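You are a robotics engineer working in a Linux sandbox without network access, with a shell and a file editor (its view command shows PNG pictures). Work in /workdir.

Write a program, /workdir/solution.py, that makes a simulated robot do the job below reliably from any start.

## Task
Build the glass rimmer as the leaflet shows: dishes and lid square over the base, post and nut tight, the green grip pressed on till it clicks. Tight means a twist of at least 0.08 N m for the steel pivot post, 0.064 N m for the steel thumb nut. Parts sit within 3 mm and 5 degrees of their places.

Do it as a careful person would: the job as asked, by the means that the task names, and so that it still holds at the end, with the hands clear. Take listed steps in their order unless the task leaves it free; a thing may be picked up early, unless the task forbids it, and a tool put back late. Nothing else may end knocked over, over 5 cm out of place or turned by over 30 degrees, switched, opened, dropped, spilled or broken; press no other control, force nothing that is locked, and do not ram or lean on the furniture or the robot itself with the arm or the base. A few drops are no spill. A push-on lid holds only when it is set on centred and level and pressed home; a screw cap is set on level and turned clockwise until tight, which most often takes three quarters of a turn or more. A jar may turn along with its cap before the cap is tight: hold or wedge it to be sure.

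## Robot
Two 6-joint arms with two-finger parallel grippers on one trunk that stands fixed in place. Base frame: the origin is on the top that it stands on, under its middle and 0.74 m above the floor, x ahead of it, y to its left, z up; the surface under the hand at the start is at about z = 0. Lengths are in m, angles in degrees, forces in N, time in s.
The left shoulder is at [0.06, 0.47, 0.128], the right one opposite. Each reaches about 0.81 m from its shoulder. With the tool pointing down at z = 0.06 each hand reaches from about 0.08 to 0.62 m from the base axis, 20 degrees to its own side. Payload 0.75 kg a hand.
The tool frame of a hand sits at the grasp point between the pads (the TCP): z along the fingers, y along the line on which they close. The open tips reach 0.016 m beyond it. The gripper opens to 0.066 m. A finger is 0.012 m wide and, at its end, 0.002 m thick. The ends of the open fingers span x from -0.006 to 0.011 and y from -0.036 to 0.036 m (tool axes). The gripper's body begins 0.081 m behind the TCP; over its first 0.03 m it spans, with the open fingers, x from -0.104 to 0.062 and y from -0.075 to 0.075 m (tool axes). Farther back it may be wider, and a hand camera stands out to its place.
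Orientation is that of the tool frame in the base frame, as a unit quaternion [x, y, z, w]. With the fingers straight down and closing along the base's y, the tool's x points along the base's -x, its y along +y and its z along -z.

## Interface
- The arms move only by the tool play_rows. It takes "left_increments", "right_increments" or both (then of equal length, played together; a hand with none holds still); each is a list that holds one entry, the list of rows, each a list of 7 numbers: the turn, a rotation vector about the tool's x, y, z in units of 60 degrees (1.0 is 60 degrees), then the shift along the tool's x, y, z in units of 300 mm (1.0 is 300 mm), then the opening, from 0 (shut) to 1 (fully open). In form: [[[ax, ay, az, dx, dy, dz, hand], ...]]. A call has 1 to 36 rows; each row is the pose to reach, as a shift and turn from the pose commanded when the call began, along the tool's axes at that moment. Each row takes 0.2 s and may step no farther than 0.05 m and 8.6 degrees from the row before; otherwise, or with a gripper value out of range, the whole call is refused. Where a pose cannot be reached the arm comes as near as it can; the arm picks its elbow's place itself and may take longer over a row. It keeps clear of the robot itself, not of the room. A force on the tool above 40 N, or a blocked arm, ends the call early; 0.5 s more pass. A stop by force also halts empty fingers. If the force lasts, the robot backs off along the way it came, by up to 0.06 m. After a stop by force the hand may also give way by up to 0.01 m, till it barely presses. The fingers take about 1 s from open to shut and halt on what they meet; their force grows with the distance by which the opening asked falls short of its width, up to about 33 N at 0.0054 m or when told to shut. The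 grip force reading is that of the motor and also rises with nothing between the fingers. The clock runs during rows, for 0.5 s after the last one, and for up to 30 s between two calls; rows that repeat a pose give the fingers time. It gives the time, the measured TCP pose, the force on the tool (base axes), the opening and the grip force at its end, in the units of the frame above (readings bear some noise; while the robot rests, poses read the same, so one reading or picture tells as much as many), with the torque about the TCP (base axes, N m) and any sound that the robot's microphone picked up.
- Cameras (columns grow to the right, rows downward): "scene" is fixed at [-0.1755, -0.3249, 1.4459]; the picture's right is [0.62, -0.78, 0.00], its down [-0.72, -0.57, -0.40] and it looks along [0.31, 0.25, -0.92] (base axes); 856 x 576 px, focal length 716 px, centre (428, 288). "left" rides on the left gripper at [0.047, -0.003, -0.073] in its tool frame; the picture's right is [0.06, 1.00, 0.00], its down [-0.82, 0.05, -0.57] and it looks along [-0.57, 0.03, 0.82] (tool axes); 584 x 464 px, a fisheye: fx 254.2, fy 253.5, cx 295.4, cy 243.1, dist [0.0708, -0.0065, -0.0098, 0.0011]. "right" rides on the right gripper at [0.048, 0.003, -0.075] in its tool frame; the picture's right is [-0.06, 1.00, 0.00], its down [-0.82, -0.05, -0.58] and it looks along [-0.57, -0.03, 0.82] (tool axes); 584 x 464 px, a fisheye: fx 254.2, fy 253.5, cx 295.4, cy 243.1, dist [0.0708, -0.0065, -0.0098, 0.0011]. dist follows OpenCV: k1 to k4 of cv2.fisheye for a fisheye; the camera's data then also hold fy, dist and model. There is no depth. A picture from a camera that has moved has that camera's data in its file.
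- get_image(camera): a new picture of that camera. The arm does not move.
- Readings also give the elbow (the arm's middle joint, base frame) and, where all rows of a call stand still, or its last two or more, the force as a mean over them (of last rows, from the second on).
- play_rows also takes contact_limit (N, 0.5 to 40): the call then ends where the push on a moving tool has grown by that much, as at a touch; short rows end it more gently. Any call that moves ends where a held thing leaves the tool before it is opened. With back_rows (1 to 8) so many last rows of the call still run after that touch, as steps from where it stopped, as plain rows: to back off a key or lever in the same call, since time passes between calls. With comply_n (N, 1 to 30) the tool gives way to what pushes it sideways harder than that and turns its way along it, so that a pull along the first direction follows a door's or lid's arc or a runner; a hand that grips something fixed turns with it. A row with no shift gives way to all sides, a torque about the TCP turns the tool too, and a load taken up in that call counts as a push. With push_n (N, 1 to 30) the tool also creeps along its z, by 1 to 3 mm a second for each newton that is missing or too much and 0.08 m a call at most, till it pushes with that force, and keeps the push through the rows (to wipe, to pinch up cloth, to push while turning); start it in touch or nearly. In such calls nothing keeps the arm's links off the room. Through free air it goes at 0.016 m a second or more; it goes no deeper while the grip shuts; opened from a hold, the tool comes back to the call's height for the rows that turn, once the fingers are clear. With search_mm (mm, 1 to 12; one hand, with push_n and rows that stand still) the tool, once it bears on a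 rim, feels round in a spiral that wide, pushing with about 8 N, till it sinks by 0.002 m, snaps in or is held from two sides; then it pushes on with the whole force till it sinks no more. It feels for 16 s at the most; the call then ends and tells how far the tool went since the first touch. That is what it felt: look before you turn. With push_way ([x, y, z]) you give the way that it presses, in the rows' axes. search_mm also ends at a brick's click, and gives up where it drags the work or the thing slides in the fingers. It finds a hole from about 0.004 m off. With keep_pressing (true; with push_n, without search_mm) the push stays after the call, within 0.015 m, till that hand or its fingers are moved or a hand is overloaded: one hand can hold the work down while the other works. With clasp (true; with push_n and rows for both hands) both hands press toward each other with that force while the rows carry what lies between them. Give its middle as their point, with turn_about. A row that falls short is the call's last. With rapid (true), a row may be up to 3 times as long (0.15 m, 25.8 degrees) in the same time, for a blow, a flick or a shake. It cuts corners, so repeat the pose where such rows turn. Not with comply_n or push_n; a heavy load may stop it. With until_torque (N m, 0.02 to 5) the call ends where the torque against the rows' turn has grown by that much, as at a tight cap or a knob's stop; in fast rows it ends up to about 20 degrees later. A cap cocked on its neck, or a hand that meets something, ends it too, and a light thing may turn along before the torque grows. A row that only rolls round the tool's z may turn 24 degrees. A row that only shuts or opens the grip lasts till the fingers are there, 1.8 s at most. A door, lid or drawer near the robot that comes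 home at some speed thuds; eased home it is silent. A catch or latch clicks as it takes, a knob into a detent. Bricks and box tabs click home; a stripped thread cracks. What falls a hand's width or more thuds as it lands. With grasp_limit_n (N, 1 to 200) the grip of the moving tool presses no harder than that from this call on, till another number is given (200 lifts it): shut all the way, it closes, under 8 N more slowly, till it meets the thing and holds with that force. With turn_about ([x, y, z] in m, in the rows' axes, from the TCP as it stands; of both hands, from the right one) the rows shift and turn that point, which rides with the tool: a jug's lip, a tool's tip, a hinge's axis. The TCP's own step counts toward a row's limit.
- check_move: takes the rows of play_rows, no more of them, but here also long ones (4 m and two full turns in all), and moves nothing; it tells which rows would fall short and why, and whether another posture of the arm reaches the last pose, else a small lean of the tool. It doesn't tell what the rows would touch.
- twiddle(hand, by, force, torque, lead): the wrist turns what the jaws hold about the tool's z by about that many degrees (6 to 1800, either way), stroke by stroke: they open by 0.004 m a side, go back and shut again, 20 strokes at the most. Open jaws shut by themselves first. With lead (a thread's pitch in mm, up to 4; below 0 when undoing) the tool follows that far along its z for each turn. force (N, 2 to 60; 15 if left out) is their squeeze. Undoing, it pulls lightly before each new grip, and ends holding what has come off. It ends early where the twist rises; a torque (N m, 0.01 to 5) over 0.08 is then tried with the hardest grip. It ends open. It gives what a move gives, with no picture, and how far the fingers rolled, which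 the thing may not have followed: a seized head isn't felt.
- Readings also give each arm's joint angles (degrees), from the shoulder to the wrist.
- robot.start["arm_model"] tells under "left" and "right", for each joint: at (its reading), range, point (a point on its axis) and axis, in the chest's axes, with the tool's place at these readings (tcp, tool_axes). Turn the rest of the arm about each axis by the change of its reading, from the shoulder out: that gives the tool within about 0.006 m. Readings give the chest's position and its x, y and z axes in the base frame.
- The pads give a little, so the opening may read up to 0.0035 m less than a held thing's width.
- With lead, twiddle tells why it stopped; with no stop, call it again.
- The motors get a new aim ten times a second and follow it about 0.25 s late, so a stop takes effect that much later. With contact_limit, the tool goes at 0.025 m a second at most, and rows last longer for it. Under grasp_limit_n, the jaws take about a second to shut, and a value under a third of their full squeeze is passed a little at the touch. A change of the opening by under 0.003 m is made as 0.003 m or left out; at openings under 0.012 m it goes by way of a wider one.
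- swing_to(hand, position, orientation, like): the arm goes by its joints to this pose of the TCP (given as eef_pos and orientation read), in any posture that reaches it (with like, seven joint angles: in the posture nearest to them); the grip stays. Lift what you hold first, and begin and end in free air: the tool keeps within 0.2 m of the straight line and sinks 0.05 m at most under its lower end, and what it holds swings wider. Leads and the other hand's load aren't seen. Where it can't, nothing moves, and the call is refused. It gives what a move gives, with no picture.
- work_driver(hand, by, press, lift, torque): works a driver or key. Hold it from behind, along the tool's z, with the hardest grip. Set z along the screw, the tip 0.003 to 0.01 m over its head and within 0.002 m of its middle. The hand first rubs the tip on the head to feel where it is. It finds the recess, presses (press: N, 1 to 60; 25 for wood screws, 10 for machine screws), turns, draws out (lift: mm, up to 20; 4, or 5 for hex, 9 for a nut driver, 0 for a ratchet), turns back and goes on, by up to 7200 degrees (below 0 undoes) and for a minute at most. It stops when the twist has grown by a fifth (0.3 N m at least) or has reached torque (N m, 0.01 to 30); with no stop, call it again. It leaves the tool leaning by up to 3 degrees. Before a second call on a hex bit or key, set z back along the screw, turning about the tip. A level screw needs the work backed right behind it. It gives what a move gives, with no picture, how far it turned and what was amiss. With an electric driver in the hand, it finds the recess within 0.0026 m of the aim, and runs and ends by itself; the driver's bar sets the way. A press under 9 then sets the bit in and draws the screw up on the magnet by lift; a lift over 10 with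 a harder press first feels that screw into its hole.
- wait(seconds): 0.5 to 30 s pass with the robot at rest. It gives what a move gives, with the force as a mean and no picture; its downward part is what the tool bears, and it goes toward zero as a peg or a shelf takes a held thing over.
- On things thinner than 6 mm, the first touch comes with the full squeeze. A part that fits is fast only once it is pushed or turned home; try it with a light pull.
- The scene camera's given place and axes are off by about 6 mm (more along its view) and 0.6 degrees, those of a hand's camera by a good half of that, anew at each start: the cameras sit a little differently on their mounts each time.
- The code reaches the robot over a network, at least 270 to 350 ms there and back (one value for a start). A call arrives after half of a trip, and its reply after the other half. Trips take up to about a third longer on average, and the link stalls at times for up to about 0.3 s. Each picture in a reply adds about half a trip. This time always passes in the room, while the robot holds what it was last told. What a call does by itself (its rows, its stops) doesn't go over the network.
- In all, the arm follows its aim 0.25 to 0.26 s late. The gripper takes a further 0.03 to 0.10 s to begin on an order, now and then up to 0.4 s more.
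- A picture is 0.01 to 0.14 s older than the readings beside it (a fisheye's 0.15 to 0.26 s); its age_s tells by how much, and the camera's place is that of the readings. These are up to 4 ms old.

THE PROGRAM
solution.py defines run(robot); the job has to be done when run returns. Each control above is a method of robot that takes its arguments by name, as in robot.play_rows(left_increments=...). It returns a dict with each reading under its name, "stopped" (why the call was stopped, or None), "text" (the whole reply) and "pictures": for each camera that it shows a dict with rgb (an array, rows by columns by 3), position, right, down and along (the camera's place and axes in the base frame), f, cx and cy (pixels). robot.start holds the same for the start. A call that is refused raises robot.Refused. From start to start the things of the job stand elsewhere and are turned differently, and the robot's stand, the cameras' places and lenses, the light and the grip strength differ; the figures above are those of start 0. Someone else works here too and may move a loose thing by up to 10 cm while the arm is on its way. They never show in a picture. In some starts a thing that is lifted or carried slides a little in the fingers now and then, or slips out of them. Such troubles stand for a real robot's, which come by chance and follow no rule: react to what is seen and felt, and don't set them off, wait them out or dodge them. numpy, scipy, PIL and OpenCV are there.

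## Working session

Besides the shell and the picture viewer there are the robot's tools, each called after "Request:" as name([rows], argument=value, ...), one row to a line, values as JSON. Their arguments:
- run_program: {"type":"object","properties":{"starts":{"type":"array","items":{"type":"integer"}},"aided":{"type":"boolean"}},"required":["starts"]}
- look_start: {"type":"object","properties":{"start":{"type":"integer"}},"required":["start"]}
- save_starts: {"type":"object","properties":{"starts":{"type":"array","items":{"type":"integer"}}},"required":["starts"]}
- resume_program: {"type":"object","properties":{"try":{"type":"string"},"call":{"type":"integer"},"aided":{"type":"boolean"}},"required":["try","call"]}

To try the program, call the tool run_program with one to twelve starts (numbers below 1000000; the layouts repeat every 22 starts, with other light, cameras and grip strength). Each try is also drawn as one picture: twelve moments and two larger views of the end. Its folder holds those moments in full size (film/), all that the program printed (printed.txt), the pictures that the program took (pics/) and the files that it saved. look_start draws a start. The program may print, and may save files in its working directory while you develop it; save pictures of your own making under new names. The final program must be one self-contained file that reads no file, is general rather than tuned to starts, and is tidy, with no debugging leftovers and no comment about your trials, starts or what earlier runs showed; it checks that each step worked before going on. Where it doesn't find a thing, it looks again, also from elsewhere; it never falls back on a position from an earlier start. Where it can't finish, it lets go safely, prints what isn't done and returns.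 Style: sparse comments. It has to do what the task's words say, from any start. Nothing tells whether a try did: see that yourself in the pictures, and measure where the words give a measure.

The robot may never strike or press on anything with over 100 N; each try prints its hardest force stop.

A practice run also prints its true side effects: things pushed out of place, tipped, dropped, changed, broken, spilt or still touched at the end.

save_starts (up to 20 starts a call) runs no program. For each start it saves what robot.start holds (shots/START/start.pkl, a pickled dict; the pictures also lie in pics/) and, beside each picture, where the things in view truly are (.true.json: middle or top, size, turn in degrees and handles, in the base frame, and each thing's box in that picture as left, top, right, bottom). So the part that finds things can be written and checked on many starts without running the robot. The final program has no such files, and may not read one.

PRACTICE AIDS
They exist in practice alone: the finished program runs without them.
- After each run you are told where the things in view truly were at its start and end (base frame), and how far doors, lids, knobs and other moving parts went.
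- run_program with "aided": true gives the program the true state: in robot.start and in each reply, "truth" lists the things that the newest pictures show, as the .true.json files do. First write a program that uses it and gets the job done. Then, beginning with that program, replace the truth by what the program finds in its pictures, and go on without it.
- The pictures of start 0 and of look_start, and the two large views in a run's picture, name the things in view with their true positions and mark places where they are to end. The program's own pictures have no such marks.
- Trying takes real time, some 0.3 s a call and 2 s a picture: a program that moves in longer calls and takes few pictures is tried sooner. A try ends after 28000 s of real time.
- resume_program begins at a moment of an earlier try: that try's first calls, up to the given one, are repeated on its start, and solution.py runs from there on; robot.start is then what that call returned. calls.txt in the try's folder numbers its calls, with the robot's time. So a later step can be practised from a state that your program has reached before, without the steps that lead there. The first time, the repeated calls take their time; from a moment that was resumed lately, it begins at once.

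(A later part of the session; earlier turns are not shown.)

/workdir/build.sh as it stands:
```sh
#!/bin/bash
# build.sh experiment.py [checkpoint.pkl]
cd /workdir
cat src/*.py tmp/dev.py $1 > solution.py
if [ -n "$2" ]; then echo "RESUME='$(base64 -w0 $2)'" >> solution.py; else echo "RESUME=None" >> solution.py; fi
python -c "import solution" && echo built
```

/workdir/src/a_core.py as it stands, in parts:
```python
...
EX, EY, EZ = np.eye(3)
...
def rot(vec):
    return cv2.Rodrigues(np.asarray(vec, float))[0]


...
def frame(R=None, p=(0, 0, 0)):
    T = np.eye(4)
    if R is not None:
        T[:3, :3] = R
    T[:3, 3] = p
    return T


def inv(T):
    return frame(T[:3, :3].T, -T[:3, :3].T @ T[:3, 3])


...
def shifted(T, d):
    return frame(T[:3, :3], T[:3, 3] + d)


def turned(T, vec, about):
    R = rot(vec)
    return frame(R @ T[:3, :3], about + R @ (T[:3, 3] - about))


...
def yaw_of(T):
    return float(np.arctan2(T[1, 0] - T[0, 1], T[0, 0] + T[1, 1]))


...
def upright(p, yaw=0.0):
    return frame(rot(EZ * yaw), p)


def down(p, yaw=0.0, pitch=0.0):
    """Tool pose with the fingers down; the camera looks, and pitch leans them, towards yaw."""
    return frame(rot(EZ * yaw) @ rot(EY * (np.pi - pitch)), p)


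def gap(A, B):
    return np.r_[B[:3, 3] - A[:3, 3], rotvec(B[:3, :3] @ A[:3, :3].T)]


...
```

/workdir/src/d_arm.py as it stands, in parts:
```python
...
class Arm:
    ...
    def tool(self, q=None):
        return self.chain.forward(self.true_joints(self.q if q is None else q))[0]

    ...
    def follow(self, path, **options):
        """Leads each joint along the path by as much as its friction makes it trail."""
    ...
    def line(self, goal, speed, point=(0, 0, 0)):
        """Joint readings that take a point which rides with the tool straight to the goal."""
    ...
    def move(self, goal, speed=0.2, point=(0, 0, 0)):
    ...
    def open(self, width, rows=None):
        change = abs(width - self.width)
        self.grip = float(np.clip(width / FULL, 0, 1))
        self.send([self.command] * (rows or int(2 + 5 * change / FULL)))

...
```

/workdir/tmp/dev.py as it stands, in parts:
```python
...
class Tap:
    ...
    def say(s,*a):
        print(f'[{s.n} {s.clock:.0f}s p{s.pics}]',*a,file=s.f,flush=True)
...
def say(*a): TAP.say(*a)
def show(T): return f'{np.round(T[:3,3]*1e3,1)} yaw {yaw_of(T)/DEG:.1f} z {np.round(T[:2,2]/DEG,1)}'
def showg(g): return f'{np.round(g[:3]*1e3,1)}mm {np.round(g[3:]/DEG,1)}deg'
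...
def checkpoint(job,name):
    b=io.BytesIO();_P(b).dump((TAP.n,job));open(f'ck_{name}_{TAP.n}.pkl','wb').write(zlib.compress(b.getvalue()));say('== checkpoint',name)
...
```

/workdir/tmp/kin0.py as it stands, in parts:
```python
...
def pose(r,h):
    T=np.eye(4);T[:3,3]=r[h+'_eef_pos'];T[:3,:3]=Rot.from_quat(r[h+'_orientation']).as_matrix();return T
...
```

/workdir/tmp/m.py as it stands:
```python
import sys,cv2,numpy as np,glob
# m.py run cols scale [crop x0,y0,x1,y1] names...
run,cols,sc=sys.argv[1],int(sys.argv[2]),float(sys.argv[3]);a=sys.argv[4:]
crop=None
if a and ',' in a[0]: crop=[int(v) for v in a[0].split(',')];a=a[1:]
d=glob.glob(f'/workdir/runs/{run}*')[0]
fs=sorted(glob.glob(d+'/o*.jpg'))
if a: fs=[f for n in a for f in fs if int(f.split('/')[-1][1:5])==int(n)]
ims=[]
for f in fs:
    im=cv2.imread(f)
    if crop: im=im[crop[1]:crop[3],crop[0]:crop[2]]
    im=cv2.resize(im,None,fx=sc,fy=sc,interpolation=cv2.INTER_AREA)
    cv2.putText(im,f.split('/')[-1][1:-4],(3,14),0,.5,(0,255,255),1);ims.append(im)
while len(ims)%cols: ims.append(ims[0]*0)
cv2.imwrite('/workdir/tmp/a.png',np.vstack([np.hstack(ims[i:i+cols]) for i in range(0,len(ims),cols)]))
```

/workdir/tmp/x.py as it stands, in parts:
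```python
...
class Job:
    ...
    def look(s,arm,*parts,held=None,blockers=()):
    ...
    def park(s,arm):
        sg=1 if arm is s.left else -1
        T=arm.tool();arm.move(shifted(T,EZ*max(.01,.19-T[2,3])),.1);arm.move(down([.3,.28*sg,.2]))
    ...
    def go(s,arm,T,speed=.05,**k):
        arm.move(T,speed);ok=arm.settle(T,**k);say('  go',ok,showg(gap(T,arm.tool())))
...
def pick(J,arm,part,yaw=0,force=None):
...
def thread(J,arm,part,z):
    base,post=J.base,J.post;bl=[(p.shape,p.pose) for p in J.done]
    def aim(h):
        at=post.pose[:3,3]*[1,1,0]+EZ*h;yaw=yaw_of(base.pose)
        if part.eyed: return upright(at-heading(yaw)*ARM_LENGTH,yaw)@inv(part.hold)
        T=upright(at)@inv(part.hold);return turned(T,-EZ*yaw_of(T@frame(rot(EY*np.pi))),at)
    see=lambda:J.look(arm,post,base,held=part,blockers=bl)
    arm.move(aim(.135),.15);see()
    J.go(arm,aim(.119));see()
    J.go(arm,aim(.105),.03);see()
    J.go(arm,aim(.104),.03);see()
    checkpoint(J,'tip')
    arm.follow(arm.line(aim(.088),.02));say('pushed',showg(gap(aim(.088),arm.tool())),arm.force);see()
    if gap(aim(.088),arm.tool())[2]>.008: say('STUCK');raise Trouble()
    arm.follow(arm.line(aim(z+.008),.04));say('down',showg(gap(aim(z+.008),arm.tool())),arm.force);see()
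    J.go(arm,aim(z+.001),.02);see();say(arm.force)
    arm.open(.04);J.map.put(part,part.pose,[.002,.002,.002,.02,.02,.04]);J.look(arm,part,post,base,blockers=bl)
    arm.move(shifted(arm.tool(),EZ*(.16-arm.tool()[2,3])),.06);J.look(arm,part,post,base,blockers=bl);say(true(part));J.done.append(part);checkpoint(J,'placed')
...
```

View /workdir/tmp/a.png

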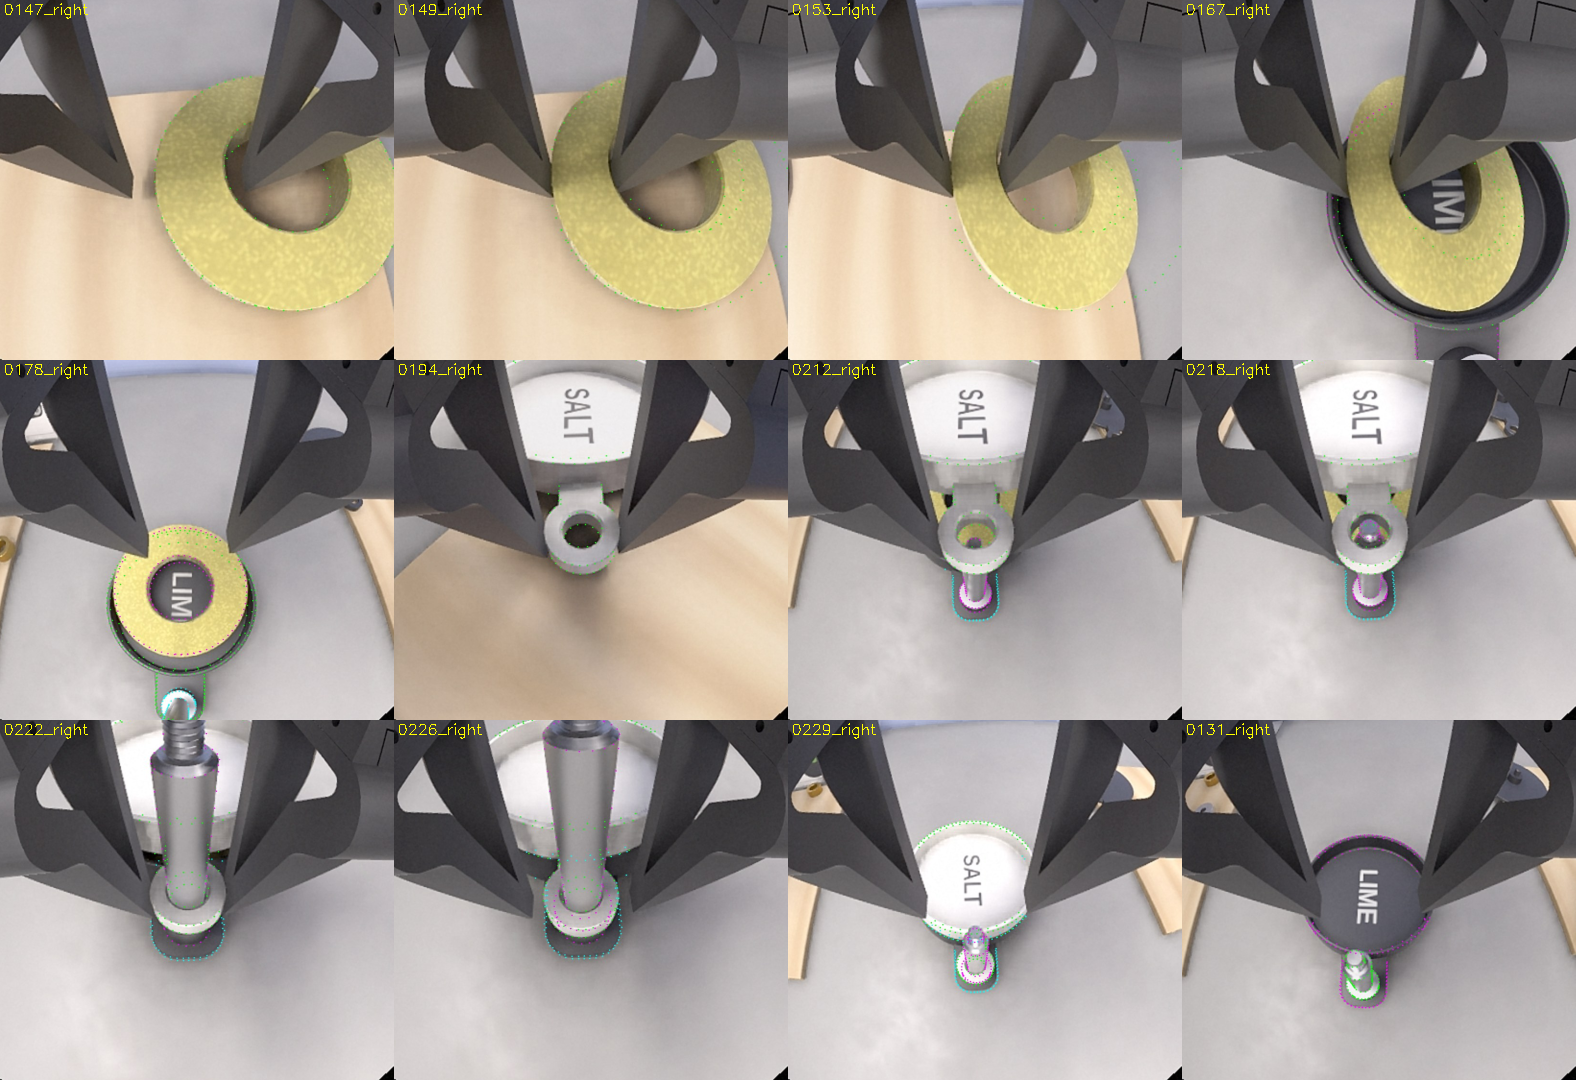

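```bash
cd /workdir
python - <<'E'
import pickle
f=open('/workdir/runs/019_start12/shots.pkl','rb');pickle.load(f)
try:
  while 1:
    e=pickle.load(f)
    if 146<e['n']<179: print(e['n'],e['last']['right_grip_width'],e['last']['right_finger_force'],[(x['centre'],x['size'],x['yaw']) for x in e['truth'] if 'sponge' in x['name']])
except EOFError: pass
E
cat > tmp/x3.py <<'E'
def main(robot,J):
    L,R=J.arms;base=J.base;post=J.post;P=J.parts
    J.park(R);L.move(down([.2,.02,.16]));J.look(L,post,base,P[3],blockers=[]);J.look(L,post)
    for i,z in((4,.036),(5,.048),(6,.058),(7,.07),(8,.08)):
        pick(J,L,P[i]);thread(J,L,P[i],z);L.move(shifted(L.tool(),EZ*.02))
    J.park(L);pick(J,R,P[9]);thread(J,R,P[9],.092)
E
sed -i "s/arm.follow(arm.line(aim(.088),.02));say('pushed',showg(gap(aim(.088),arm.tool())),arm.force);see()/h=max(.088,z);arm.follow(arm.line(aim(h),.02));say('pushed',showg(gap(aim(h),arm.tool())),arm.force);see()/; s/if gap(aim(.088),arm.tool())\[2\]>.008/if gap(aim(h),arm.tool())[2]>.008/; s/    arm.follow(arm.line(aim(z+.008),.04));say/    if z<.075: arm.follow(arm.line(aim(z+.008),.04));say/" tmp/job1.py
cat tmp/job0.py tmp/job1.py tmp/x3.py > tmp/x.py; ./build.sh tmp/x.py runs/019_start12/ck_placed_229.pkl
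```

```text
147 0.0452 0.0 [([0.447, -0.457, 0.018], [0.104, 0.104, 0.017], 44.0)]
149 0.0235 4.9 [([0.449, -0.456, 0.018], [0.104, 0.104, 0.017], 44.0)]
151 0.0192 5.0 [([0.45, -0.456, 0.053], [0.104, 0.104, 0.017], 46.0)]
152 0.0192 5.0 [([0.451, -0.456, 0.054], [0.104, 0.104, 0.017], 46.0)]
153 0.0192 5.0 [([0.451, -0.456, 0.054], [0.104, 0.104, 0.017], 46.0)]
157 0.018 4.6 [([0.28, 0.0, 0.061], [0.104, 0.104, 0.017], 46.0)]
167 0.017 5.9 [([0.281, 0.0, 0.037], [0.104, 0.104, 0.017], 46.0)]
173 0.017 5.9 [([0.285, -0.001, 0.028], [0.104, 0.104, 0.017], 40.0)]
174 0.017 5.9 [([0.285, -0.001, 0.028], [0.104, 0.104, 0.017], 40.0)]
178 0.032 0.0 [([0.286, -0.001, 0.027], [0.104, 0.104, 0.017], 42.0)]
built
```

Request:
resume_program(try="019_start12", call=229, aided=true)

```text
start 12: the program ran to its end; ended at 839 s after 276 calls; force stops 0; side effects: rim spacer2 is still touched; picture: runs/020_start12/film.png
truly, at the start (base frame, m): black rimmer base middle [0.247, 0.029, 0.013], turned 126.0 degrees; yellow sponge ring middle [0.448, -0.456, 0.018], turned 44.0 degrees; white salt dish middle [0.202, -0.287, 0.021], turned -45.0 degrees; brass spacer middle [0.395, 0.262, 0.015], turned -159.0 degrees; pink sugar dish middle [0.426, 0.385, 0.02], turned -90.0 degrees; brass spacer middle [0.485, 0.243, 0.015], turned 159.0 degrees; red spice dish middle [0.275, 0.357, 0.02], turned 101.0 degrees; brass spacer middle [0.33, 0.188, 0.015], turned 11.0 degrees; black rimmer lid middle [0.435, -0.225, 0.022], turned 165.0 degrees; steel pivot post middle [0.315, -0.447, 0.062], turned -179.0 degrees; steel thumb nut middle [0.397, 0.212, 0.018], turned 0.0 degrees; green lid grip middle [0.203, -0.444, 0.019], turned 152.0 degrees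; left rimmer board middle [0.348, 0.328, 0.005], turned -90.0 degrees; right rimmer board middle [0.353, -0.351, 0.011], turned -89.0 degrees; rimmer leaflet middle [0.616, 0.383, 0.133], turned -90.0 degrees
truly, at the end (base frame, m): black rimmer base middle [0.266, 0.0, 0.013], turned 174.0 degrees; white salt dish middle [0.268, 0.001, 0.037], turned 174.0 degrees; brass spacer middle [0.205, 0.007, 0.042], turned -163.0 degrees; pink sugar dish middle [0.267, 0.0, 0.059], turned 173.0 degrees; brass spacer middle [0.205, 0.007, 0.064], turned 159.0 degrees; red spice dish middle [0.267, 0.001, 0.081], turned 175.0 degrees; brass spacer middle [0.204, 0.006, 0.104], turned 12.0 degrees; black rimmer lid middle [0.435, -0.226, 0.022], turned 164.0 degrees; steel pivot post middle [0.204, 0.007, 0.061], turned 164.0 degrees; steel thumb nut middle [0.396, 0.215, 0.018], turned 1.0 degrees; green lid grip middle [0.202, -0.443, 0.019], turned 152.0 degrees; right rimmer board middle [0.352, -0.351, 0.011], turned -89.0 degrees; left rimmer board middle [0.345, 0.331, 0.005], turned -89.0 degrees
EXC Trouble()
```

```bash
cd /workdir && grep -v -e 'look' -e ' held ' runs/020_start12/log.txt | cut -c1-170 | sed 's/  */ /g'; grep -e look -e ' held ' runs/020_start12/log.txt | awk '{k=($4=="held")?"held "$6:$7; v=($4=="held")?$7:$8; s[k]=s[k]" "substr(v,3)} END{for(k in s) print k":"s[k]}'
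```

```text
[240 448s p4] go True [-0.8 -0.2 -0.4]mm [-0. 0.2 -0.3]deg
[243 451s p6] width 0.0245 27.6 hold [ 1.9 0.1 17.8] yaw -168.4 z [ 0.2 -0. ]
[247 458s p8] == checkpoint held
[251 467s p9] go True [ 0.3 -0.6 -0.4]mm [-0. -0.1 0.1]deg
[254 471s p10] go True [ 0.5 0.4 -0.6]mm [ 0.4 -0.2 -0.3]deg
[261 479s p11] go True [-0.3 -0.5 -0.2]mm [-0.3 -0.4 0.1]deg
[263 479s p13] == checkpoint tip
[264 483s p13] pushed [ 1.9 -0.4 2. ]mm [-0.4 -0.3 0.2]deg [-0.1 -1.6 3.1]
[266 486s p14] down [ 1.7 -0.8 1.9]mm [-0.4 -0.3 0.3]deg [ 0.8 -1.8 3.5]
[276 500s p15] go False [ 2.1 -0.4 0.1]mm [-0.3 0. 0.1]deg
[277 500s p16] moved 0.45
[277 500s p16] moved 0.53
[277 500s p16] [-0.2 -0.5 0.8]
[281 507s p18] {'name': 'brass spacer', 'centre': [0.206, 0.006, 0.042], 'size': [0.026, 0.026, 0.012], 'yaw': -161.0, 'tilt': 0, 'foot_top_z': [0.036, 0.048]}
[281 507s p18] == checkpoint placed
[294 529s p22] go True [ 0.3 0.8 -0.1]mm [-0. -0.1 -0.1]deg
[297 532s p24] width 0.028 28.3 hold [-79.3 1.1 16.5] yaw 106.9 z [ 0.1 -0.1]
[303 540s p28] == checkpoint held
[306 545s p30] moved 0.43
[313 556s p30] go True [0.1 0.3 1.2]mm [ 0.2 -0.6 -0.2]deg
[320 566s p31] go True [ 0. -0.2 1.2]mm [-0.4 -0.3 -0.1]deg
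[323 569s p32] go True [ 0.2 -0.1 1. ]mm [-0.1 -0.2 0. ]deg
[324 569s p33] == checkpoint tip
[325 572s p33] pushed [ 0.8 -0.2 0.7]mm [-0.2 -0.2 -0. ]deg [ 0.1 -2.1 3.2]
[327 576s p34] down [ 0.7 -0.4 1.2]mm [-0.5 -0.2 -0.2]deg [ 0.4 -2.3 4. ]
[338 589s p36] go False [ 0.9 -0.2 -0.7]mm [-0.2 -0.5 -0.2]deg
[339 589s p37] [ 1.3 6.2 -0.4]
[343 596s p39] {'name': 'pink sugar dish', 'centre': [0.268, 0.0, 0.059], 'size': [0.156, 0.12, 0.022], 'yaw': 175.0, 'tilt': 0, 'foot_top_z': [0.048, 0.07]}
[343 596s p39] == checkpoint placed
[350 611s p41] go True [0.4 0.4 1.4]mm [ 0. 0.2 -0.1]deg
[352 614s p42] width 0.0245 28.1 hold [ 3.7 -0.8 19.1] yaw 167.8 z [0.2 0. ]
[356 620s p44] == checkpoint held
[367 641s p45] go False [-0.4 0.8 0.1]mm [-0.4 -0.2 -0.1]deg
[375 652s p46] go True [0.5 0.1 0.6]mm [-0.4 -0.2 0.3]deg
[377 654s p47] go True [ 0. 0.6 -1.3]mm [ 0.5 -0.3 -0.1]deg
[378 654s p48] == checkpoint tip
[379 657s p48] pushed [ 0.4 -0.4 -1.3]mm [ 0.3 -0. -0.1]deg [ 0.6 -4.3 2.3]
[381 660s p49] down [0.2 0.1 0.2]mm [ 0.1 -0.3 -0. ]deg [-0.9 0. 2.8]
[386 665s p51] go True [ 0.6 -0.4 -0.6]mm [ 0.1 -0.3 -0.1]deg
[387 665s p52] [ 2.9 -7.2 5.7]
[392 672s p55] {'name': 'brass spacer', 'centre': [0.206, 0.006, 0.064], 'size': [0.026, 0.026, 0.012], 'yaw': 160.0, 'tilt': 0, 'foot_top_z': [0.058, 0.07]}
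[392 672s p55] == checkpoint placed
[407 700s p59] go True [-0.5 -0.6 0.4]mm [ 0. 0.3 -0.4]deg
[410 703s p61] width 0.028 28.2 hold [-78.3 -0. 17.3] yaw -11.8 z [-0. -0.4]
[416 711s p65] == checkpoint held
[427 730s p66] go False [-0.8 0.2 -1.8]mm [ 0.6 -0. 0.3]deg
[437 743s p67] go False [ 0.1 0.8 -1.3]mm [ 0.4 -0.4 -0.1]deg
[443 751s p68] go True [-0. 0.5 -1.2]mm [0.2 0.1 0.3]deg
[444 751s p69] == checkpoint tip
[445 754s p69] pushed [ 0.9 -0.3 0.9]mm [-0.3 -0.4 0.3]deg [ 1.1 -1.4 2.5]
[447 756s p70] down [ 0.5 -0.8 0.8]mm [-0.1 -0.1 0. ]deg [0. 0.3 2.6]
[457 769s p71] go False [ 0.2 1.5 -1.1]mm [ 0.5 -0. 0. ]deg
[458 769s p72] [ 4.9 -11.4 -2. ]
[462 775s p74] {'name': 'red spice dish', 'centre': [0.267, 0.001, 0.081], 'size': [0.156, 0.12, 0.022], 'yaw': 175.0, 'tilt': 0, 'foot_top_z': [0.07, 0.092]}
[462 775s p74] == checkpoint placed
[470 790s p77] go True [ 0.1 -0.3 1.3]mm [-0.3 -0.1 -0.1]deg
[473 793s p79] width 0.0245 27.9 hold [ 2.7 0.4 19.2] yaw 161.1 z [-0.1 -0.4]
[477 800s p81] == checkpoint held
[485 813s p82] go True [-0.4 -0.1 -0. ]mm [ 0.2 -0.4 0.1]deg
[492 822s p83] go True [ 0.7 -0.2 -0.5]mm [-0.1 -0.2 0.1]deg
[502 835s p84] go False [ 0.1 -0.2 -0.6]mm [ 0.7 -0.3 0.2]deg
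[503 835s p85] == checkpoint tip
[504 838s p85] pushed [-0.2 -0.5 11.8]mm [-0.2 -0.4 0. ]deg [-1.8 -0.7 15.4]
[505 838s p86] STUCK
[505 838s p86] Traceback (most recent call last):
 File "solution.py", line 830, in run
 main(TAP,job)
 ~~~~^^^^^^^^^
 File "solution.py", line 914, in main
 pick(J,L,P[i]);thread(J,L,P[i],z);L.move(shifted(L.tool(),EZ*.02))
 ~~~~~~^^^^^^^^^^^^
 File "solution.py", line 905, in thread
 if gap(aim(h),arm.tool())[2]>.008: say('STUCK');raise Trouble()
 ^^^^^^^^^^^^^^^
<run_path>.Trouble

spacer: 60 54 51 41 56 57 53 52 50 57 61 58 54
dish: 68 68 65 61 52 59 59 58 59 56 54
base: 57 66 63 65 63 61 53 60 55 62 65 57 59 59 62 00 00 00 63 62 65 00 00 54 00 00 00 62 69 65 64 67 00 60 00 00 60 63 56 00 67 59
held spacer: 51 66 72 69 66 64 68 48 48 55 64 69 67 65 67 56 46 44 57 68 64 63 61 61 67
post: 49 53 65 67 60 57 50 54 53 50 49 56 77 59 58 56 51 53 50 49 53 67 65 57 66 54 55 53 59 53 67 49 49 56 63 58 62 62 69 63 52 58 52
held dish: 55 52 58 61 62 61 58 55 53 52 53 54 54 56 56 57 56 55
```

```bash
cd /workdir && cat > tmp/l.sh <<'E'
#!/bin/bash
# l.sh run from to [grep]
awk -v a=$2 -v b=$3 '{n=substr($1,2)+0; if(substr($1,1,1)!="[" || (n>=a&&n<=b)) print}' /workdir/runs/$1*/log.txt | grep -E "${4:-.}" | sed -E 's/ [0-9]+s p[0-9]+\]/]/; s/look (left|right) //; s/(steel|brass|black|yellow|green) //; s/  */ /g; s/\[ /[/g; s/\. /  /g; s/  */ /g; s/(mm|deg|innov|change|tilt) ?//g' | cut -c1-${W:-170}
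E
chmod +x tmp/l.sh; tmp/l.sh 020 248 281 'post|spacer|go' | head -32; tmp/l.sh 020 478 505 'post|spacer|go'; python tmp/m.py 020 4 .9 400,330,780,760 263 265 267 277 486 493 503 505
```

```text
[249] held spacer 0.72 0.75 [-0.2 -0.1 0.5][-0.2 -0.1 0.1]now [194.7 8.6 134.9] yaw -158.6 z [-0.4 -0.8] TRUE [485 243 9.] yaw 159.0 0
[249] post 0.65 0.51 [1.8 0 0.4][1 0.7 0 ]now [193.6 7.8 7.6] yaw 0.0 z [0 -0.] TRUE [197 5 8.] yaw 166.0 0
[251] go True [0.3 -0.6 -0.4][-0 -0.1 0.1]
[252] held spacer 0.69 0.76 [-0 0 0.1][-0.1 0.5 0.1]now [194.2 7.3 118.1] yaw -158.6 z [0.2 -0.1] TRUE [195 6 119.] yaw -159.0 3
[252] post 0.67 0.38 [0.8 -1 -0.1][0.2 0.2 -0 ]now [193.6 7.7 7.6] yaw 0.0 z [0 -0.] TRUE [197 5 8.] yaw 166.0 0
[254] go True [0.5 0.4 -0.6][0.4 -0.2 -0.3]
[255] held spacer 0.66 0.75 [0.3 0.1 -0.5][0.1 0.3 -0 ]now [193.7 8.3 104.4] yaw -158.9 z [0.1 -0.3] TRUE [195 7 105.] yaw -160.0 3
[255] post 0.60 0.51 [0.5 0.1 0.3][0.8 0.5 -0 ]now [193.6 7.7 7.6] yaw 0.0 z [0 -0.] TRUE [197 5 8.] yaw 166.0 0
[261] go True [-0.3 -0.5 -0.2][-0.3 -0.4 0.1]
[263] held spacer 0.64 0.75 [0.1 0 -0.1][-0 0.1 0 ]now [193.5 8.3 103.7] yaw -158.5 z [-0.1 0.1] TRUE [195 7 104.] yaw -159.0 3
[263] post 0.57 0.53 [0.2 0.1 0.3][0.5 0.5 0 ]now [193.7 7.7 7.6] yaw 0.0 z [0 -0.] TRUE [197 5 8.] yaw 166.0 0
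[265] held spacer 0.68 0.76 [0.1 -0 -0 ][-0.2 0.2 0.2]now [195.8 7.1 89.6] yaw -158.7 z [-0 0.] TRUE [197 6 89.] yaw -159.0 4
[265] post 0.50 0.63 [0.1 -0.3 0 ][0.3 0.9 0 ]now [193.7 7.6 7.6] yaw 0.0 z [0.1 -0 ] TRUE [197 5 8.] yaw 166.0 0
[267] held spacer 0.48 0.96 [7 0.4 3.2][-0.1 -2.2 0 ]now [189 7.4 41.9] yaw -158.7 z [-2.6 0.4] TRUE [197 5 45.] yaw -160.0 4
[267] post 0.54 0.90 [1.3 0 -0.1][0.6 0.7 0 ]now [193.8 7.6 7.6] yaw 0.0 z [0.1 -0 ] TRUE [197 5 8.] yaw 166.0 0
[276] go False [2.1 -0.4 0.1][-0.3 0 0.1]
[277] held spacer 0.48 0.92 [-0.9 0.2 -3.4][-0.1 -0.9 0 ]now [196.5 7.2 40.1] yaw -158.9 z [-0.9 0.1] TRUE [206 5 40.] yaw -160.0 1
[277] post 0.53 0.79 [8.8 -0.5 -0.2][0.3 0.3 -0 ]now [202.6 7 7.6] yaw -0.0 z [0.1 -0 ] TRUE [205 5 8.] yaw 166.0 0
[279] spacer 0.41 0.73 [-0.4 -0.1 -8.1][-0.4 -0.5 -0 ]now [196.4 7.2 40.2] yaw -158.9 z [-0.9 0.1] TRUE [206 6 36.] yaw -161.0 0
[279] post 0.50 0.99 [3.4 -0 -0.8][0.3 -1 -0.8]now [205.1 7 7.6] yaw -1.0 z [0 -0.] TRUE [205 5 8.] yaw 166.0 0
[281] spacer 0.56 1.00 [-0.5 0.5 2.6][0.3 -2.6 0 ]now [196.5 7.5 40.7] yaw -158.9 z [-1.4 0.1] TRUE [206 6 36.] yaw -161.0 0
[281] post 0.49 0.94 [-1 0.1 -0.1][0 -1.5 -0.5]now [204.8 7 7.6] yaw -1.2 z [0 -0.] TRUE [205 5 8.] yaw 166.0 0
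[281] {'name': 'spacer', 'centre': [0.206, 0.006, 0.042], 'size': [0.026, 0.026, 0.012], 'yaw': -161.0, '': 0, 'foot_top_z': [0.036, 0.048]}
[479] held spacer 0.64 0.75 [0.1 -0.1 -0.1][0.2 0.5 -0.1]now [206.5 7.1 133.3] yaw 11.4 z [0.3 -0.5] TRUE [205 7 36.] yaw -163.0 0
[479] post 0.69 0.32 [-0.6 0.6 0.1][-0.1 -0.2 -0 ]now [205.3 6 7.7] yaw -1.9 z [0 -0.1] TRUE [204 7 8.] yaw 164.0 0
[485] go True [-0.4 -0.1 -0 ][0.2 -0.4 0.1]
[486] held spacer 0.63 0.75 [0.1 -0 -0 ][-0.4 0.2 0.2]now [205 6.3 119 ] yaw 11.3 z [-0.2 -0.5] TRUE [204 7 118.] yaw 12.0 3
[486] post 0.63 0.12 [-0.1 0.5 0.1][0.1 0 -0 ]now [205.3 6 7.7] yaw -1.9 z [0 -0.1] TRUE [204 7 8.] yaw 164.0 0
[492] go True [0.7 -0.2 -0.5][-0.1 -0.2 0.1]
[493] held spacer 0.61 0.75 [0.1 0.1 -0.1][-0.1 0.3 0.1]now [205.5 6.2 104.3] yaw 11.2 z [0 0.1] TRUE [205 7 103.] yaw 12.0 3
[493] post 0.52 0.28 [0.5 0.3 -0.3][-0.4 0 0 ]now [205.3 6 7.7] yaw -2.0 z [0 -0.1] TRUE [204 7 8.] yaw 164.0 0
[502] go False [0.1 -0.2 -0.6][0.7 -0.3 0.2]
[503] held spacer 0.61 0.75 [0 -0 -0.][-0.1 -0.2 0 ]now [205.5 6 103.2] yaw 11.1 z [-0.5 -0.8] TRUE [205 7 102.] yaw 12.0 3
[503] post 0.58 0.29 [-0 -0.3 -0 ][-0.1 0.2 0 ]now [205.3 6 7.7] yaw -2.0 z [0 -0.1] TRUE [204 7 8.] yaw 164.0 0
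[505] held spacer 0.67 0.75 [0.2 0.1 -0.2][-0.1 0.3 0.1]now [205 5.7 99.9] yaw 11.1 z [-0 0.1] TRUE [204 6 98.] yaw 12.0 3
[505] post 0.52 0.32 [-0.2 0.2 0.6][-0.2 0.1 0 ]now [205.3 6 7.7] yaw -1.9 z [0 -0.1] TRUE [204 7 8.] yaw 164.0 0
```

View /workdir/tmp/a.png

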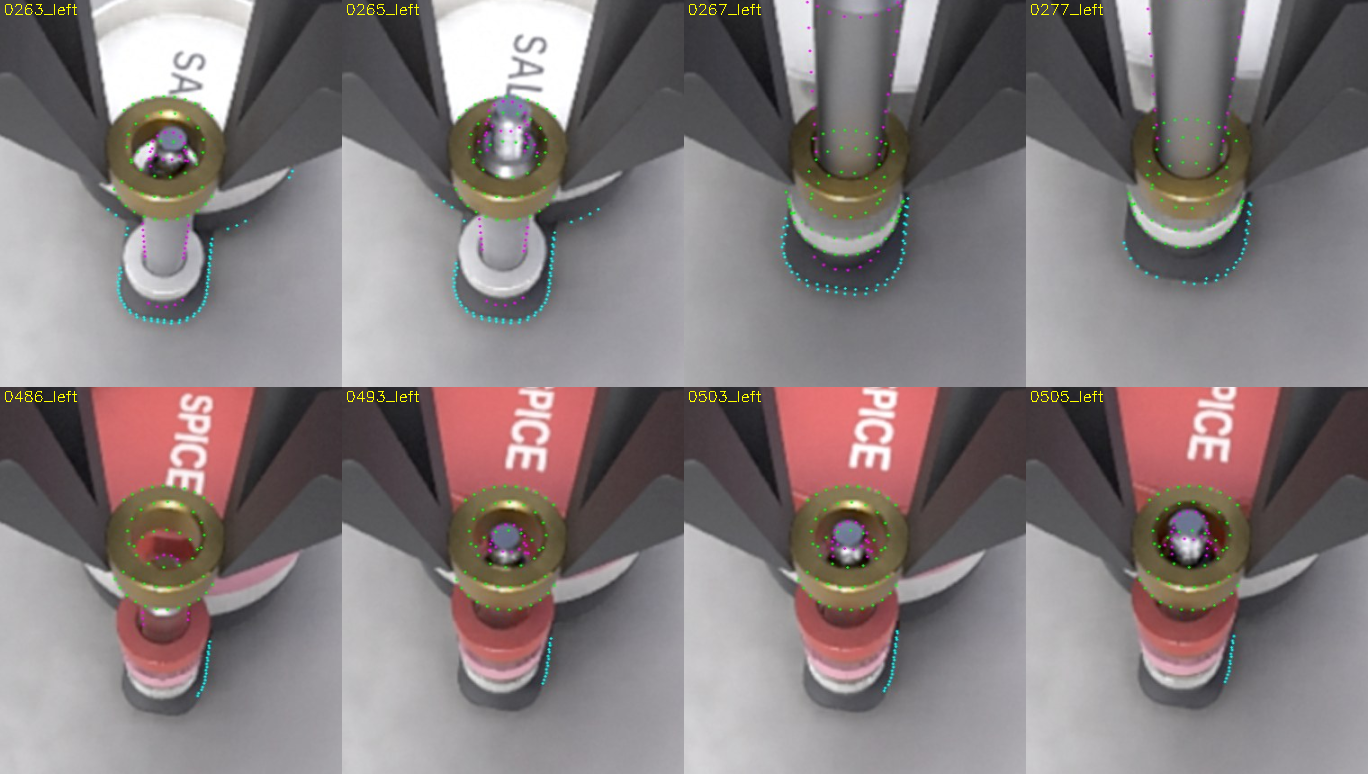

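```bash
cd /workdir
tmp/l.sh 020 230 249 'spacer'; tmp/l.sh 020 463 479 'spacer'; python tmp/m.py 020 4 1.7 480,400,710,630 241 242 244 245 246 247 249 471 472 474 475 476 477 479
```

```text
[237] spacer 0.60 1.00 [-7.6 1.6 1.3][-0.3 0.1 0 ]now [390 263 8.9] yaw -159.0 z [-0 0.] TRUE [395 262 9.] yaw -159.0 0
[239] spacer 0.54 1.00 [0.4 0.1 0.4][0.1 -0.5 -0 ]now [390.1 263.2 9.1] yaw -159.0 z [-0 0.] TRUE [395 262 9.] yaw -159.0 0
[242] spacer 0.51 1.00 [-0.2 0.2 0.5][-0.1 -0.5 -0 ]now [390 263.3 9.3] yaw -159.0 z [-0 0.] TRUE [395 262 9.] yaw -159.0 0
[244] held spacer 0.51 0.75 [0.7 -0.2 -0.2][0.3 2.1 -0.2]now [390.1 262.2 9.3] yaw -159.0 z [2 0.7] TRUE [395 261 9.] yaw -160.0 0
[246] held spacer 0.66 0.75 [-0.2 0.1 0.5][-0.1 -0 0 ]now [389.6 261.7 46.9] yaw -158.8 z [2.5 0.6] TRUE [395 260 47.] yaw -159.0 1
[249] held spacer 0.72 0.75 [-0.2 -0.1 0.5][-0.2 -0.1 0.1]now [194.7 8.6 134.9] yaw -158.6 z [-0.4 -0.8] TRUE [485 243 9.] yaw 159.0 0
[466] spacer 0.61 1.00 [-3 3.4 -0.5][0.2 -0.3 -0 ]now [327.9 190.6 8.8] yaw 11.0 z [-0 -0.] TRUE [329 191 9.] yaw 11.0 0
[469] spacer 0.58 1.00 [-0.8 0.1 0.5][0.1 1.1 0 ]now [327.5 190.6 8.9] yaw 11.0 z [0 -0.] TRUE [329 191 9.] yaw 11.0 0
[472] spacer 0.54 1.00 [-0.3 0.4 0.8][-0.4 1 0 ]now [327.4 190.8 9.4] yaw 11.0 z [0.1 0 ] TRUE [329 191 9.] yaw 11.0 0
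[474] held spacer 0.57 0.75 [0.2 -0.3 -0.9][0.3 1.8 -0.2]now [327 190.6 10 ] yaw 11.2 z [1.9 0.3] TRUE [329 190 9.] yaw 12.0 0
[476] held spacer 0.68 0.75 [-0.2 -0 0.4][0.1 -0.2 -0.1]now [325.6 191.7 48.4] yaw 11.2 z [1.8 0.3] TRUE [327 191 48.] yaw 12.0 0
[479] held spacer 0.64 0.75 [0.1 -0.1 -0.1][0.2 0.5 -0.1]now [206.5 7.1 133.3] yaw 11.4 z [0.3 -0.5] TRUE [205 7 36.] yaw -163.0 0
```

View /workdir/tmp/a.png

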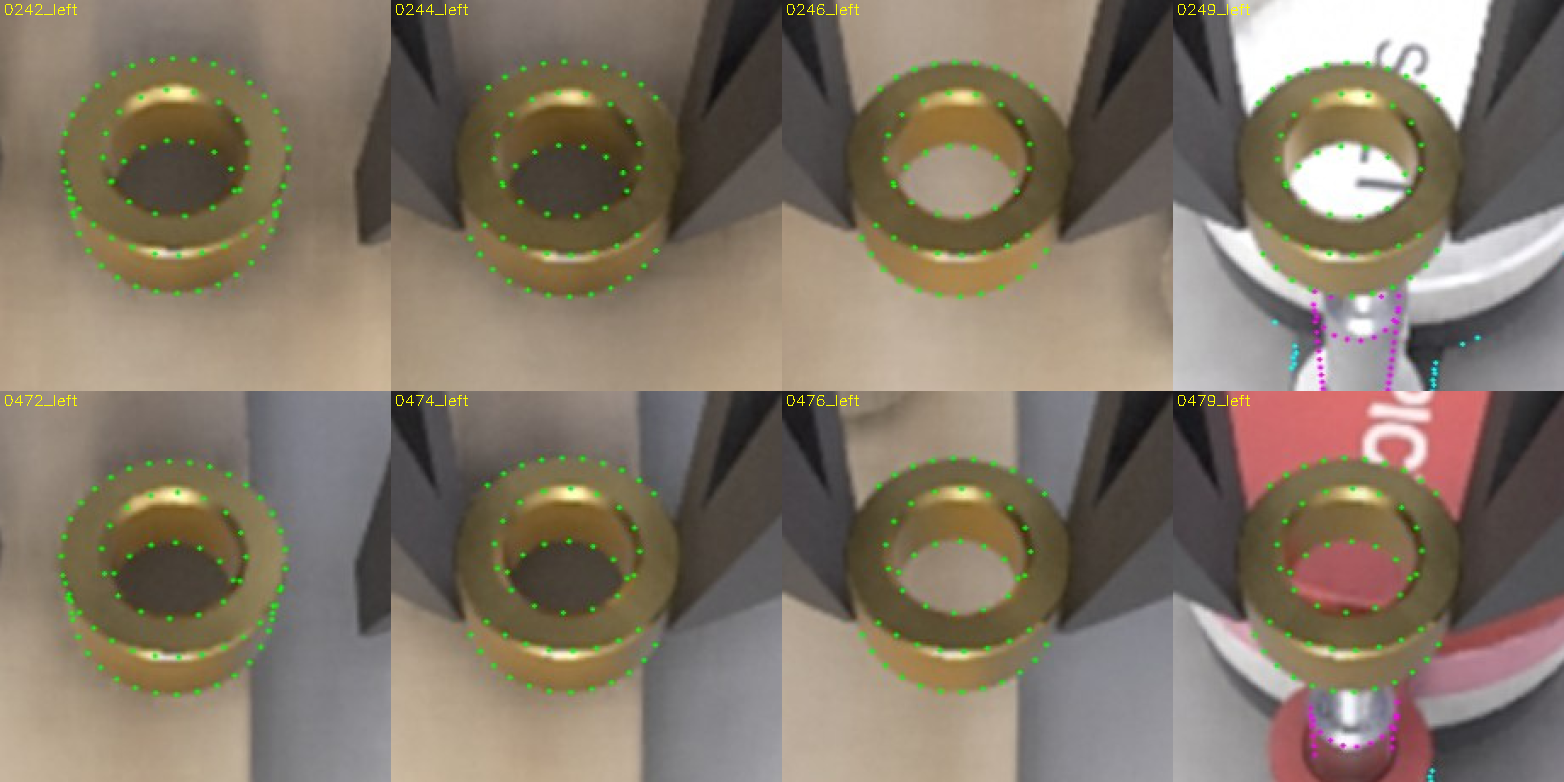

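```bash
cd /workdir && cat > tmp/x3.py <<'E'
def main(robot,J):
    L,R=J.arms;base=J.base;post=J.post;P=J.parts;part=P[8];arm=L;bl=[(p.shape,p.pose) for p in J.done]
    def aim(h):
        at=post.pose[:3,3]*[1,1,0]+EZ*h
        T=upright(at)@inv(part.hold);return turned(T,-EZ*yaw_of(T@frame(rot(EY*np.pi))),at)
    for k in range(5):
        arm.follow(arm.line(aim(.092),.02));say('pushed',showg(gap(aim(.092),arm.tool())),arm.force);J.look(arm,post,base,held=part,blockers=bl)
        if gap(aim(.092),arm.tool())[2]<.004: break
        J.go(arm,aim(.102),.02);J.look(arm,post,base,held=part,blockers=bl);J.go(arm,aim(.102),.02)
    arm.follow(arm.line(aim(.081),.02));arm.open(.04);arm.move(shifted(arm.tool(),EZ*.06),.06);part.pose=upright(post.pose[:3,3]*[1,1,0]+EZ*.08);J.done.append(part)
    J.park(L);pick(J,R,P[9]);thread(J,R,P[9],.092);J.park(R)
    part=nut=P[10];lid=P[9];pick(J,L,nut);bl=[(p.shape,p.pose) for p in J.done if p is not lid]
    see=lambda:J.look(L,post,lid,base,held=nut,blockers=bl)
    L.move(aim(.15),.15);see();J.go(L,aim(.135));see();J.go(L,aim(.12));see();J.go(L,aim(.118));see();checkpoint(J,'nutabove')
    L.follow(L.line(aim(.104),.02));say('pushed',show(L.tool()@nut.hold),L.force);see();checkpoint(J,'nuton')
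E
cat tmp/job0.py tmp/job1.py tmp/x3.py > tmp/x.py; ./build.sh tmp/x.py runs/020_start12/ck_tip_503.pkl
```

```text
built
```

Request:
resume_program(try="020_start12", call=503, aided=true)

```text
start 12: the program ran to its end; ended at 1008 s after 118 calls; force stops 0; side effects: rim nut is still touched; picture: runs/021_start12/film.png
truly, at the start (base frame, m): black rimmer base middle [0.247, 0.029, 0.013], turned 126.0 degrees; yellow sponge ring middle [0.448, -0.456, 0.018], turned 44.0 degrees; white salt dish middle [0.202, -0.287, 0.021], turned -45.0 degrees; brass spacer middle [0.395, 0.262, 0.015], turned -159.0 degrees; pink sugar dish middle [0.426, 0.385, 0.02], turned -90.0 degrees; brass spacer middle [0.485, 0.243, 0.015], turned 159.0 degrees; red spice dish middle [0.275, 0.357, 0.02], turned 101.0 degrees; brass spacer middle [0.33, 0.188, 0.015], turned 11.0 degrees; black rimmer lid middle [0.435, -0.225, 0.022], turned 165.0 degrees; steel pivot post middle [0.315, -0.447, 0.062], turned -179.0 degrees; steel thumb nut middle [0.397, 0.212, 0.018], turned 0.0 degrees; green lid grip middle [0.203, -0.444, 0.019], turned 152.0 degrees; left rimmer board middle [0.348, 0.328, 0.005], turned -90.0 degrees; right rimmer board middle [0.353, -0.351, 0.011], turned -89.0 degrees; rimmer leaflet middle [0.616, 0.383, 0.133], turned -90.0 degrees
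truly, at the end (base frame, m): black rimmer base middle [0.266, 0.0, 0.013], turned 174.0 degrees; white salt dish middle [0.268, 0.001, 0.037], turned 174.0 degrees; brass spacer middle [0.204, 0.008, 0.042], turned -163.0 degrees; pink sugar dish middle [0.267, 0.0, 0.059], turned 173.0 degrees; brass spacer middle [0.204, 0.008, 0.064], turned 158.0 degrees; red spice dish middle [0.267, 0.001, 0.081], turned 174.0 degrees; brass spacer middle [0.204, 0.008, 0.086], turned 12.0 degrees; black rimmer lid middle [0.267, 0.0, 0.105], turned 173.0 degrees; steel pivot post middle [0.204, 0.007, 0.061], turned 164.0 degrees; steel thumb nut middle [0.204, 0.007, 0.117], turned 1.0 degrees; green lid grip middle [0.202, -0.443, 0.019], turned 152.0 degrees; right rimmer board middle [0.352, -0.351, 0.011], turned -89.0 degrees; left rimmer board middle [0.345, 0.331, 0.005], turned -89.0 degrees
```

```bash
cd /workdir && tmp/l.sh 021 0 9999 | grep -v -e ' base ' -e ' post ' -e 'go ' | cut -c1-150
```

```text
[504] pushed [0.2 -1.2 9.1][-0.7 -0.5 0.3][0.8 -8.5 7.5]
[505] held spacer 0.60 0.75 [0.1 0.1 -0.1][0.1 -0.1 -0.1]now [205.6 4.9 100.7] yaw 11.3 z [-0.7 0.8] TRUE [205 5 100.] yaw 12.0 3
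[515] held spacer 0.56 0.75 [0.1 -0.1 -0.1][0.2 0.4 -0.1]now [205 6.6 102 ] yaw 11.4 z [0.3 -0.4] TRUE [204 7 101.] yaw 12.0 3
[520] pushed [-0.6 -0.5 8.4][-0.5 -0.4 -0 ][-0.5 -3.6 14 ]
[521] held spacer 0.66 0.75 [-0 0.1 0.1][-0 -0 0.]now [204.7 5.5 99.9] yaw 11.2 z [-0.4 0.5] TRUE [204 6 99.] yaw 12.0 3
[526] held spacer 0.64 0.75 [-0 -0 -0.1][-0.1 -0.2 0 ]now [204.9 6.8 101.1] yaw 11.2 z [-0.1 -0.7] TRUE [204 7 100.] yaw 12.0 3
[531] pushed [-0.4 0.1 3.6][-0.7 -0.1 -0.1][-0.1 -1.1 3.8]
[532] held spacer 0.65 0.75 [0.1 -0 -0.3][0.2 -0.1 -0.1]now [204.9 6 95.6] yaw 11.2 z [-0.3 0.9] TRUE [204 6 94.] yaw 12.0 3
[532] moved 0.44
[540] lid 0.77 0.96 [-2.5 -1.1 -0.8][-0.3 -0.3 -0.6]now [450.4 -230.3 8.6] yaw 164.5 z [-0 0.] TRUE [452 -231 9.] yaw 164.0 0
[544] lid 0.73 0.80 [-0.6 0.8 1.3][0.1 0.1 -0.1]now [450 -229.9 9.3] yaw 164.4 z [0 -0.] TRUE [452 -231 9.] yaw 164.0 0
[549] lid 0.66 0.78 [-0.2 0.5 0.3][0.1 0.1 0.1]now [449.9 -229.7 9.5] yaw 164.4 z [0 -0.] TRUE [452 -231 9.] yaw 164.0 0
[550] width 0.028 27.4 hold [-78.6 0.2 16.3] yaw 5.6 z [0 -0.5]
[552] held lid 0.65 0.60 [0.1 0.1 -0.5][-0.1 0.1 -0.1]now [449.5 -229.7 9.7] yaw 164.6 z [0.2 -0.1] TRUE [452 -231 9.] yaw 165.0 0
[555] held lid 0.68 0.60 [-0 0 -0.][0 -0 -0.]now [450.7 -226.2 48 ] yaw 164.7 z [0.4 -0.4] TRUE [453 -227 46.] yaw 165.0 0
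[556] == checkpoint held
[558] held lid 0.67 0.60 [0 0 0.3][-0.1 0.2 -0 ]now [290.8 -4.2 138 ] yaw 173.2 z [-0.7 -0 ] TRUE [292 -6 135.] yaw 173.0 1
[568] held lid 0.61 0.60 [0.2 0 0.3][0.1 0.6 -0.1]now [285.3 -0.7 118.9] yaw 173.1 z [0.2 -0.4] TRUE [286 -2 116.] yaw 173.0 0
[570] held lid 0.63 0.60 [-0 0 0.1][-0 0 0.]now [287.4 -1.2 104.3] yaw 173.3 z [-0.2 -0.2] TRUE [285 -2 101.] yaw 173.0 0
[572] held lid 0.63 0.60 [-0.1 -0 0.2][-0 -0 -0.]now [288 -1.1 104.7] yaw 173.2 z [-0.2 0 ] TRUE [285 -1 101.] yaw 173.0 0
[572] == checkpoint tip
[573] pushed [-0.7 -0.1 3.2][-0 -0.1 0.1][0.7 4.9 8.8]
[574] held lid 0.64 0.60 [0 0 -0.2][0 0 0.]now [288.2 -1.9 95.4] yaw 173.2 z [-0.1 0 ] TRUE [286 -2 92.] yaw 173.0 0
[584] held lid 0.63 0.60 [0 -0.1 -0.3][0.1 -0.2 0 ]now [288.1 -1.4 95.2] yaw 173.3 z [-0.2 -0 ] TRUE [286 -2 92.] yaw 173.0 0
[584] [-1.2 2.5 15.6]
[586] lid 0.66 0.75 [-0.1 0 -0.3][-0 -0 0.1]now [288.4 -1.5 94.9] yaw 173.3 z [-0.2 0 ] TRUE [286 -2 92.] yaw 173.0 0
[588] lid 0.63 0.76 [0.8 -0.8 -0.2][0 0.2 -0.1]now [288.8 -1.8 94.7] yaw 173.2 z [-0.1 -0 ] TRUE [286 -2 92.] yaw 173.0 0
[588] {'name': 'rier lid', 'centre': [0.268, 0.0, 0.105], 'size': [0.156, 0.12, 0.026], 'yaw': 173.0, '': 0, 'foot_top_z': [0.092, 0.118]}
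[588] == checkpoint placed
[593] nut 0.61 1.00 [-3.9 4.3 -1.3][-0 0.1 -0 ]now [394.1 215.2 8.7] yaw 0.0 z [-0 0.] TRUE [396 215 9.] yaw 1.0 0
[595] nut 0.57 1.00 [0.3 0.2 0.1][-0 -0.5 0 ]now [394.3 215.3 8.8] yaw 0.0 z [-0 0.] TRUE [396 215 9.] yaw 1.0 0
[598] nut 0.57 1.00 [-0.1 0.2 0.4][-0.2 0.1 0 ]now [394.3 215.5 9 ] yaw 0.0 z [-0 0.] TRUE [396 215 9.] yaw 1.0 0
[599] width 0.029 27.9 hold [0.8 0.1 20.4] yaw 26.4 z [0.1 0 ]
[600] held nut 0.58 0.78 [0.1 -0.1 -0.7][-0.1 0.4 0 ]now [393.9 215.5 9.5] yaw -0.2 z [0.5 -0.1] TRUE [395 215 9.] yaw 1.0 0
[602] held nut 0.53 0.78 [0 0 0.3][-0.1 0.5 0 ]now [393.1 217 45.3] yaw -0.4 z [1.3 -0.9] TRUE [395 217 46.] yaw 1.0 1
[603] == checkpoint held
[605] held nut 0.55 0.78 [-0.1 -0 -0.3][-0.1 -0.6 0 ]now [208.2 8.5 149 ] yaw -0.2 z [-1.2 -0.7] TRUE [207 9 148.] yaw 1.0 2
[605] moved 0.46
[605] lid 0.63 0.54 [-2.5 0.1 -0.8][-0.1 0.4 0.4]now [288.5 -2 94.6] yaw 173.4 z [-0.1 0 ] TRUE [286 -2 92.] yaw 173.0 0
[612] held nut 0.57 0.78 [0.5 -0 -0.4][0.1 0.7 -0.1]now [204.8 8.3 133.7] yaw 0.3 z [0.3 -0.1] TRUE [203 9 132.] yaw 1.0 1
[612] lid 0.63 0.48 [-0.9 -0 0.6][-0.2 0.2 0.3]now [288.4 -2 94.7] yaw 173.4 z [-0.1 0.1] TRUE [286 -2 92.] yaw 173.0 0
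[615] held nut 0.64 0.78 [-0.3 -0 0.3][0.1 -0.4 -0 ]now [206.7 7.3 118.1] yaw 0.5 z [-0.8 0.3] TRUE [204 8 118.] yaw 2.0 1
[615] lid 0.63 0.45 [-0.3 0.1 0.5][-0.1 0.4 0.2]now [288.3 -2 94.8] yaw 173.5 z [0 0.1] TRUE [286 -2 92.] yaw 173.0 0
[619] held nut 0.62 0.78 [-0.1 0 0.1][-0 -0.1 0 ]now [205.5 7.7 117.2] yaw 0.3 z [-0.2 -0.2] TRUE [203 8 116.] yaw 1.0 1
[619] lid 0.61 0.44 [-0.4 -0.1 -0 ][-0.1 -0.1 0.2]now [288.2 -2 94.8] yaw 173.5 z [0 0.1] TRUE [286 -2 92.] yaw 173.0 0
[619] == checkpoint nutabove
[620] pushed [206.6 6.6 109.5] yaw 0.5 z [-0.2 0.4] [1.7 -8.7 10.7]
[621] held nut 0.67 0.78 [0.1 0 -0.2][-0.2 0.6 0.1]now [206.3 6.7 109.1] yaw 0.4 z [0.3 0.4] TRUE [204 7 108.] yaw 1.0 0
[621] lid 0.63 0.43 [-1.2 0.1 0.5][-0.1 0.2 0.5]now [288.1 -2 95 ] yaw 173.6 z [0 0.1] TRUE [285 -2 92.] yaw 173.0 0
[621] == checkpoint nuton
```

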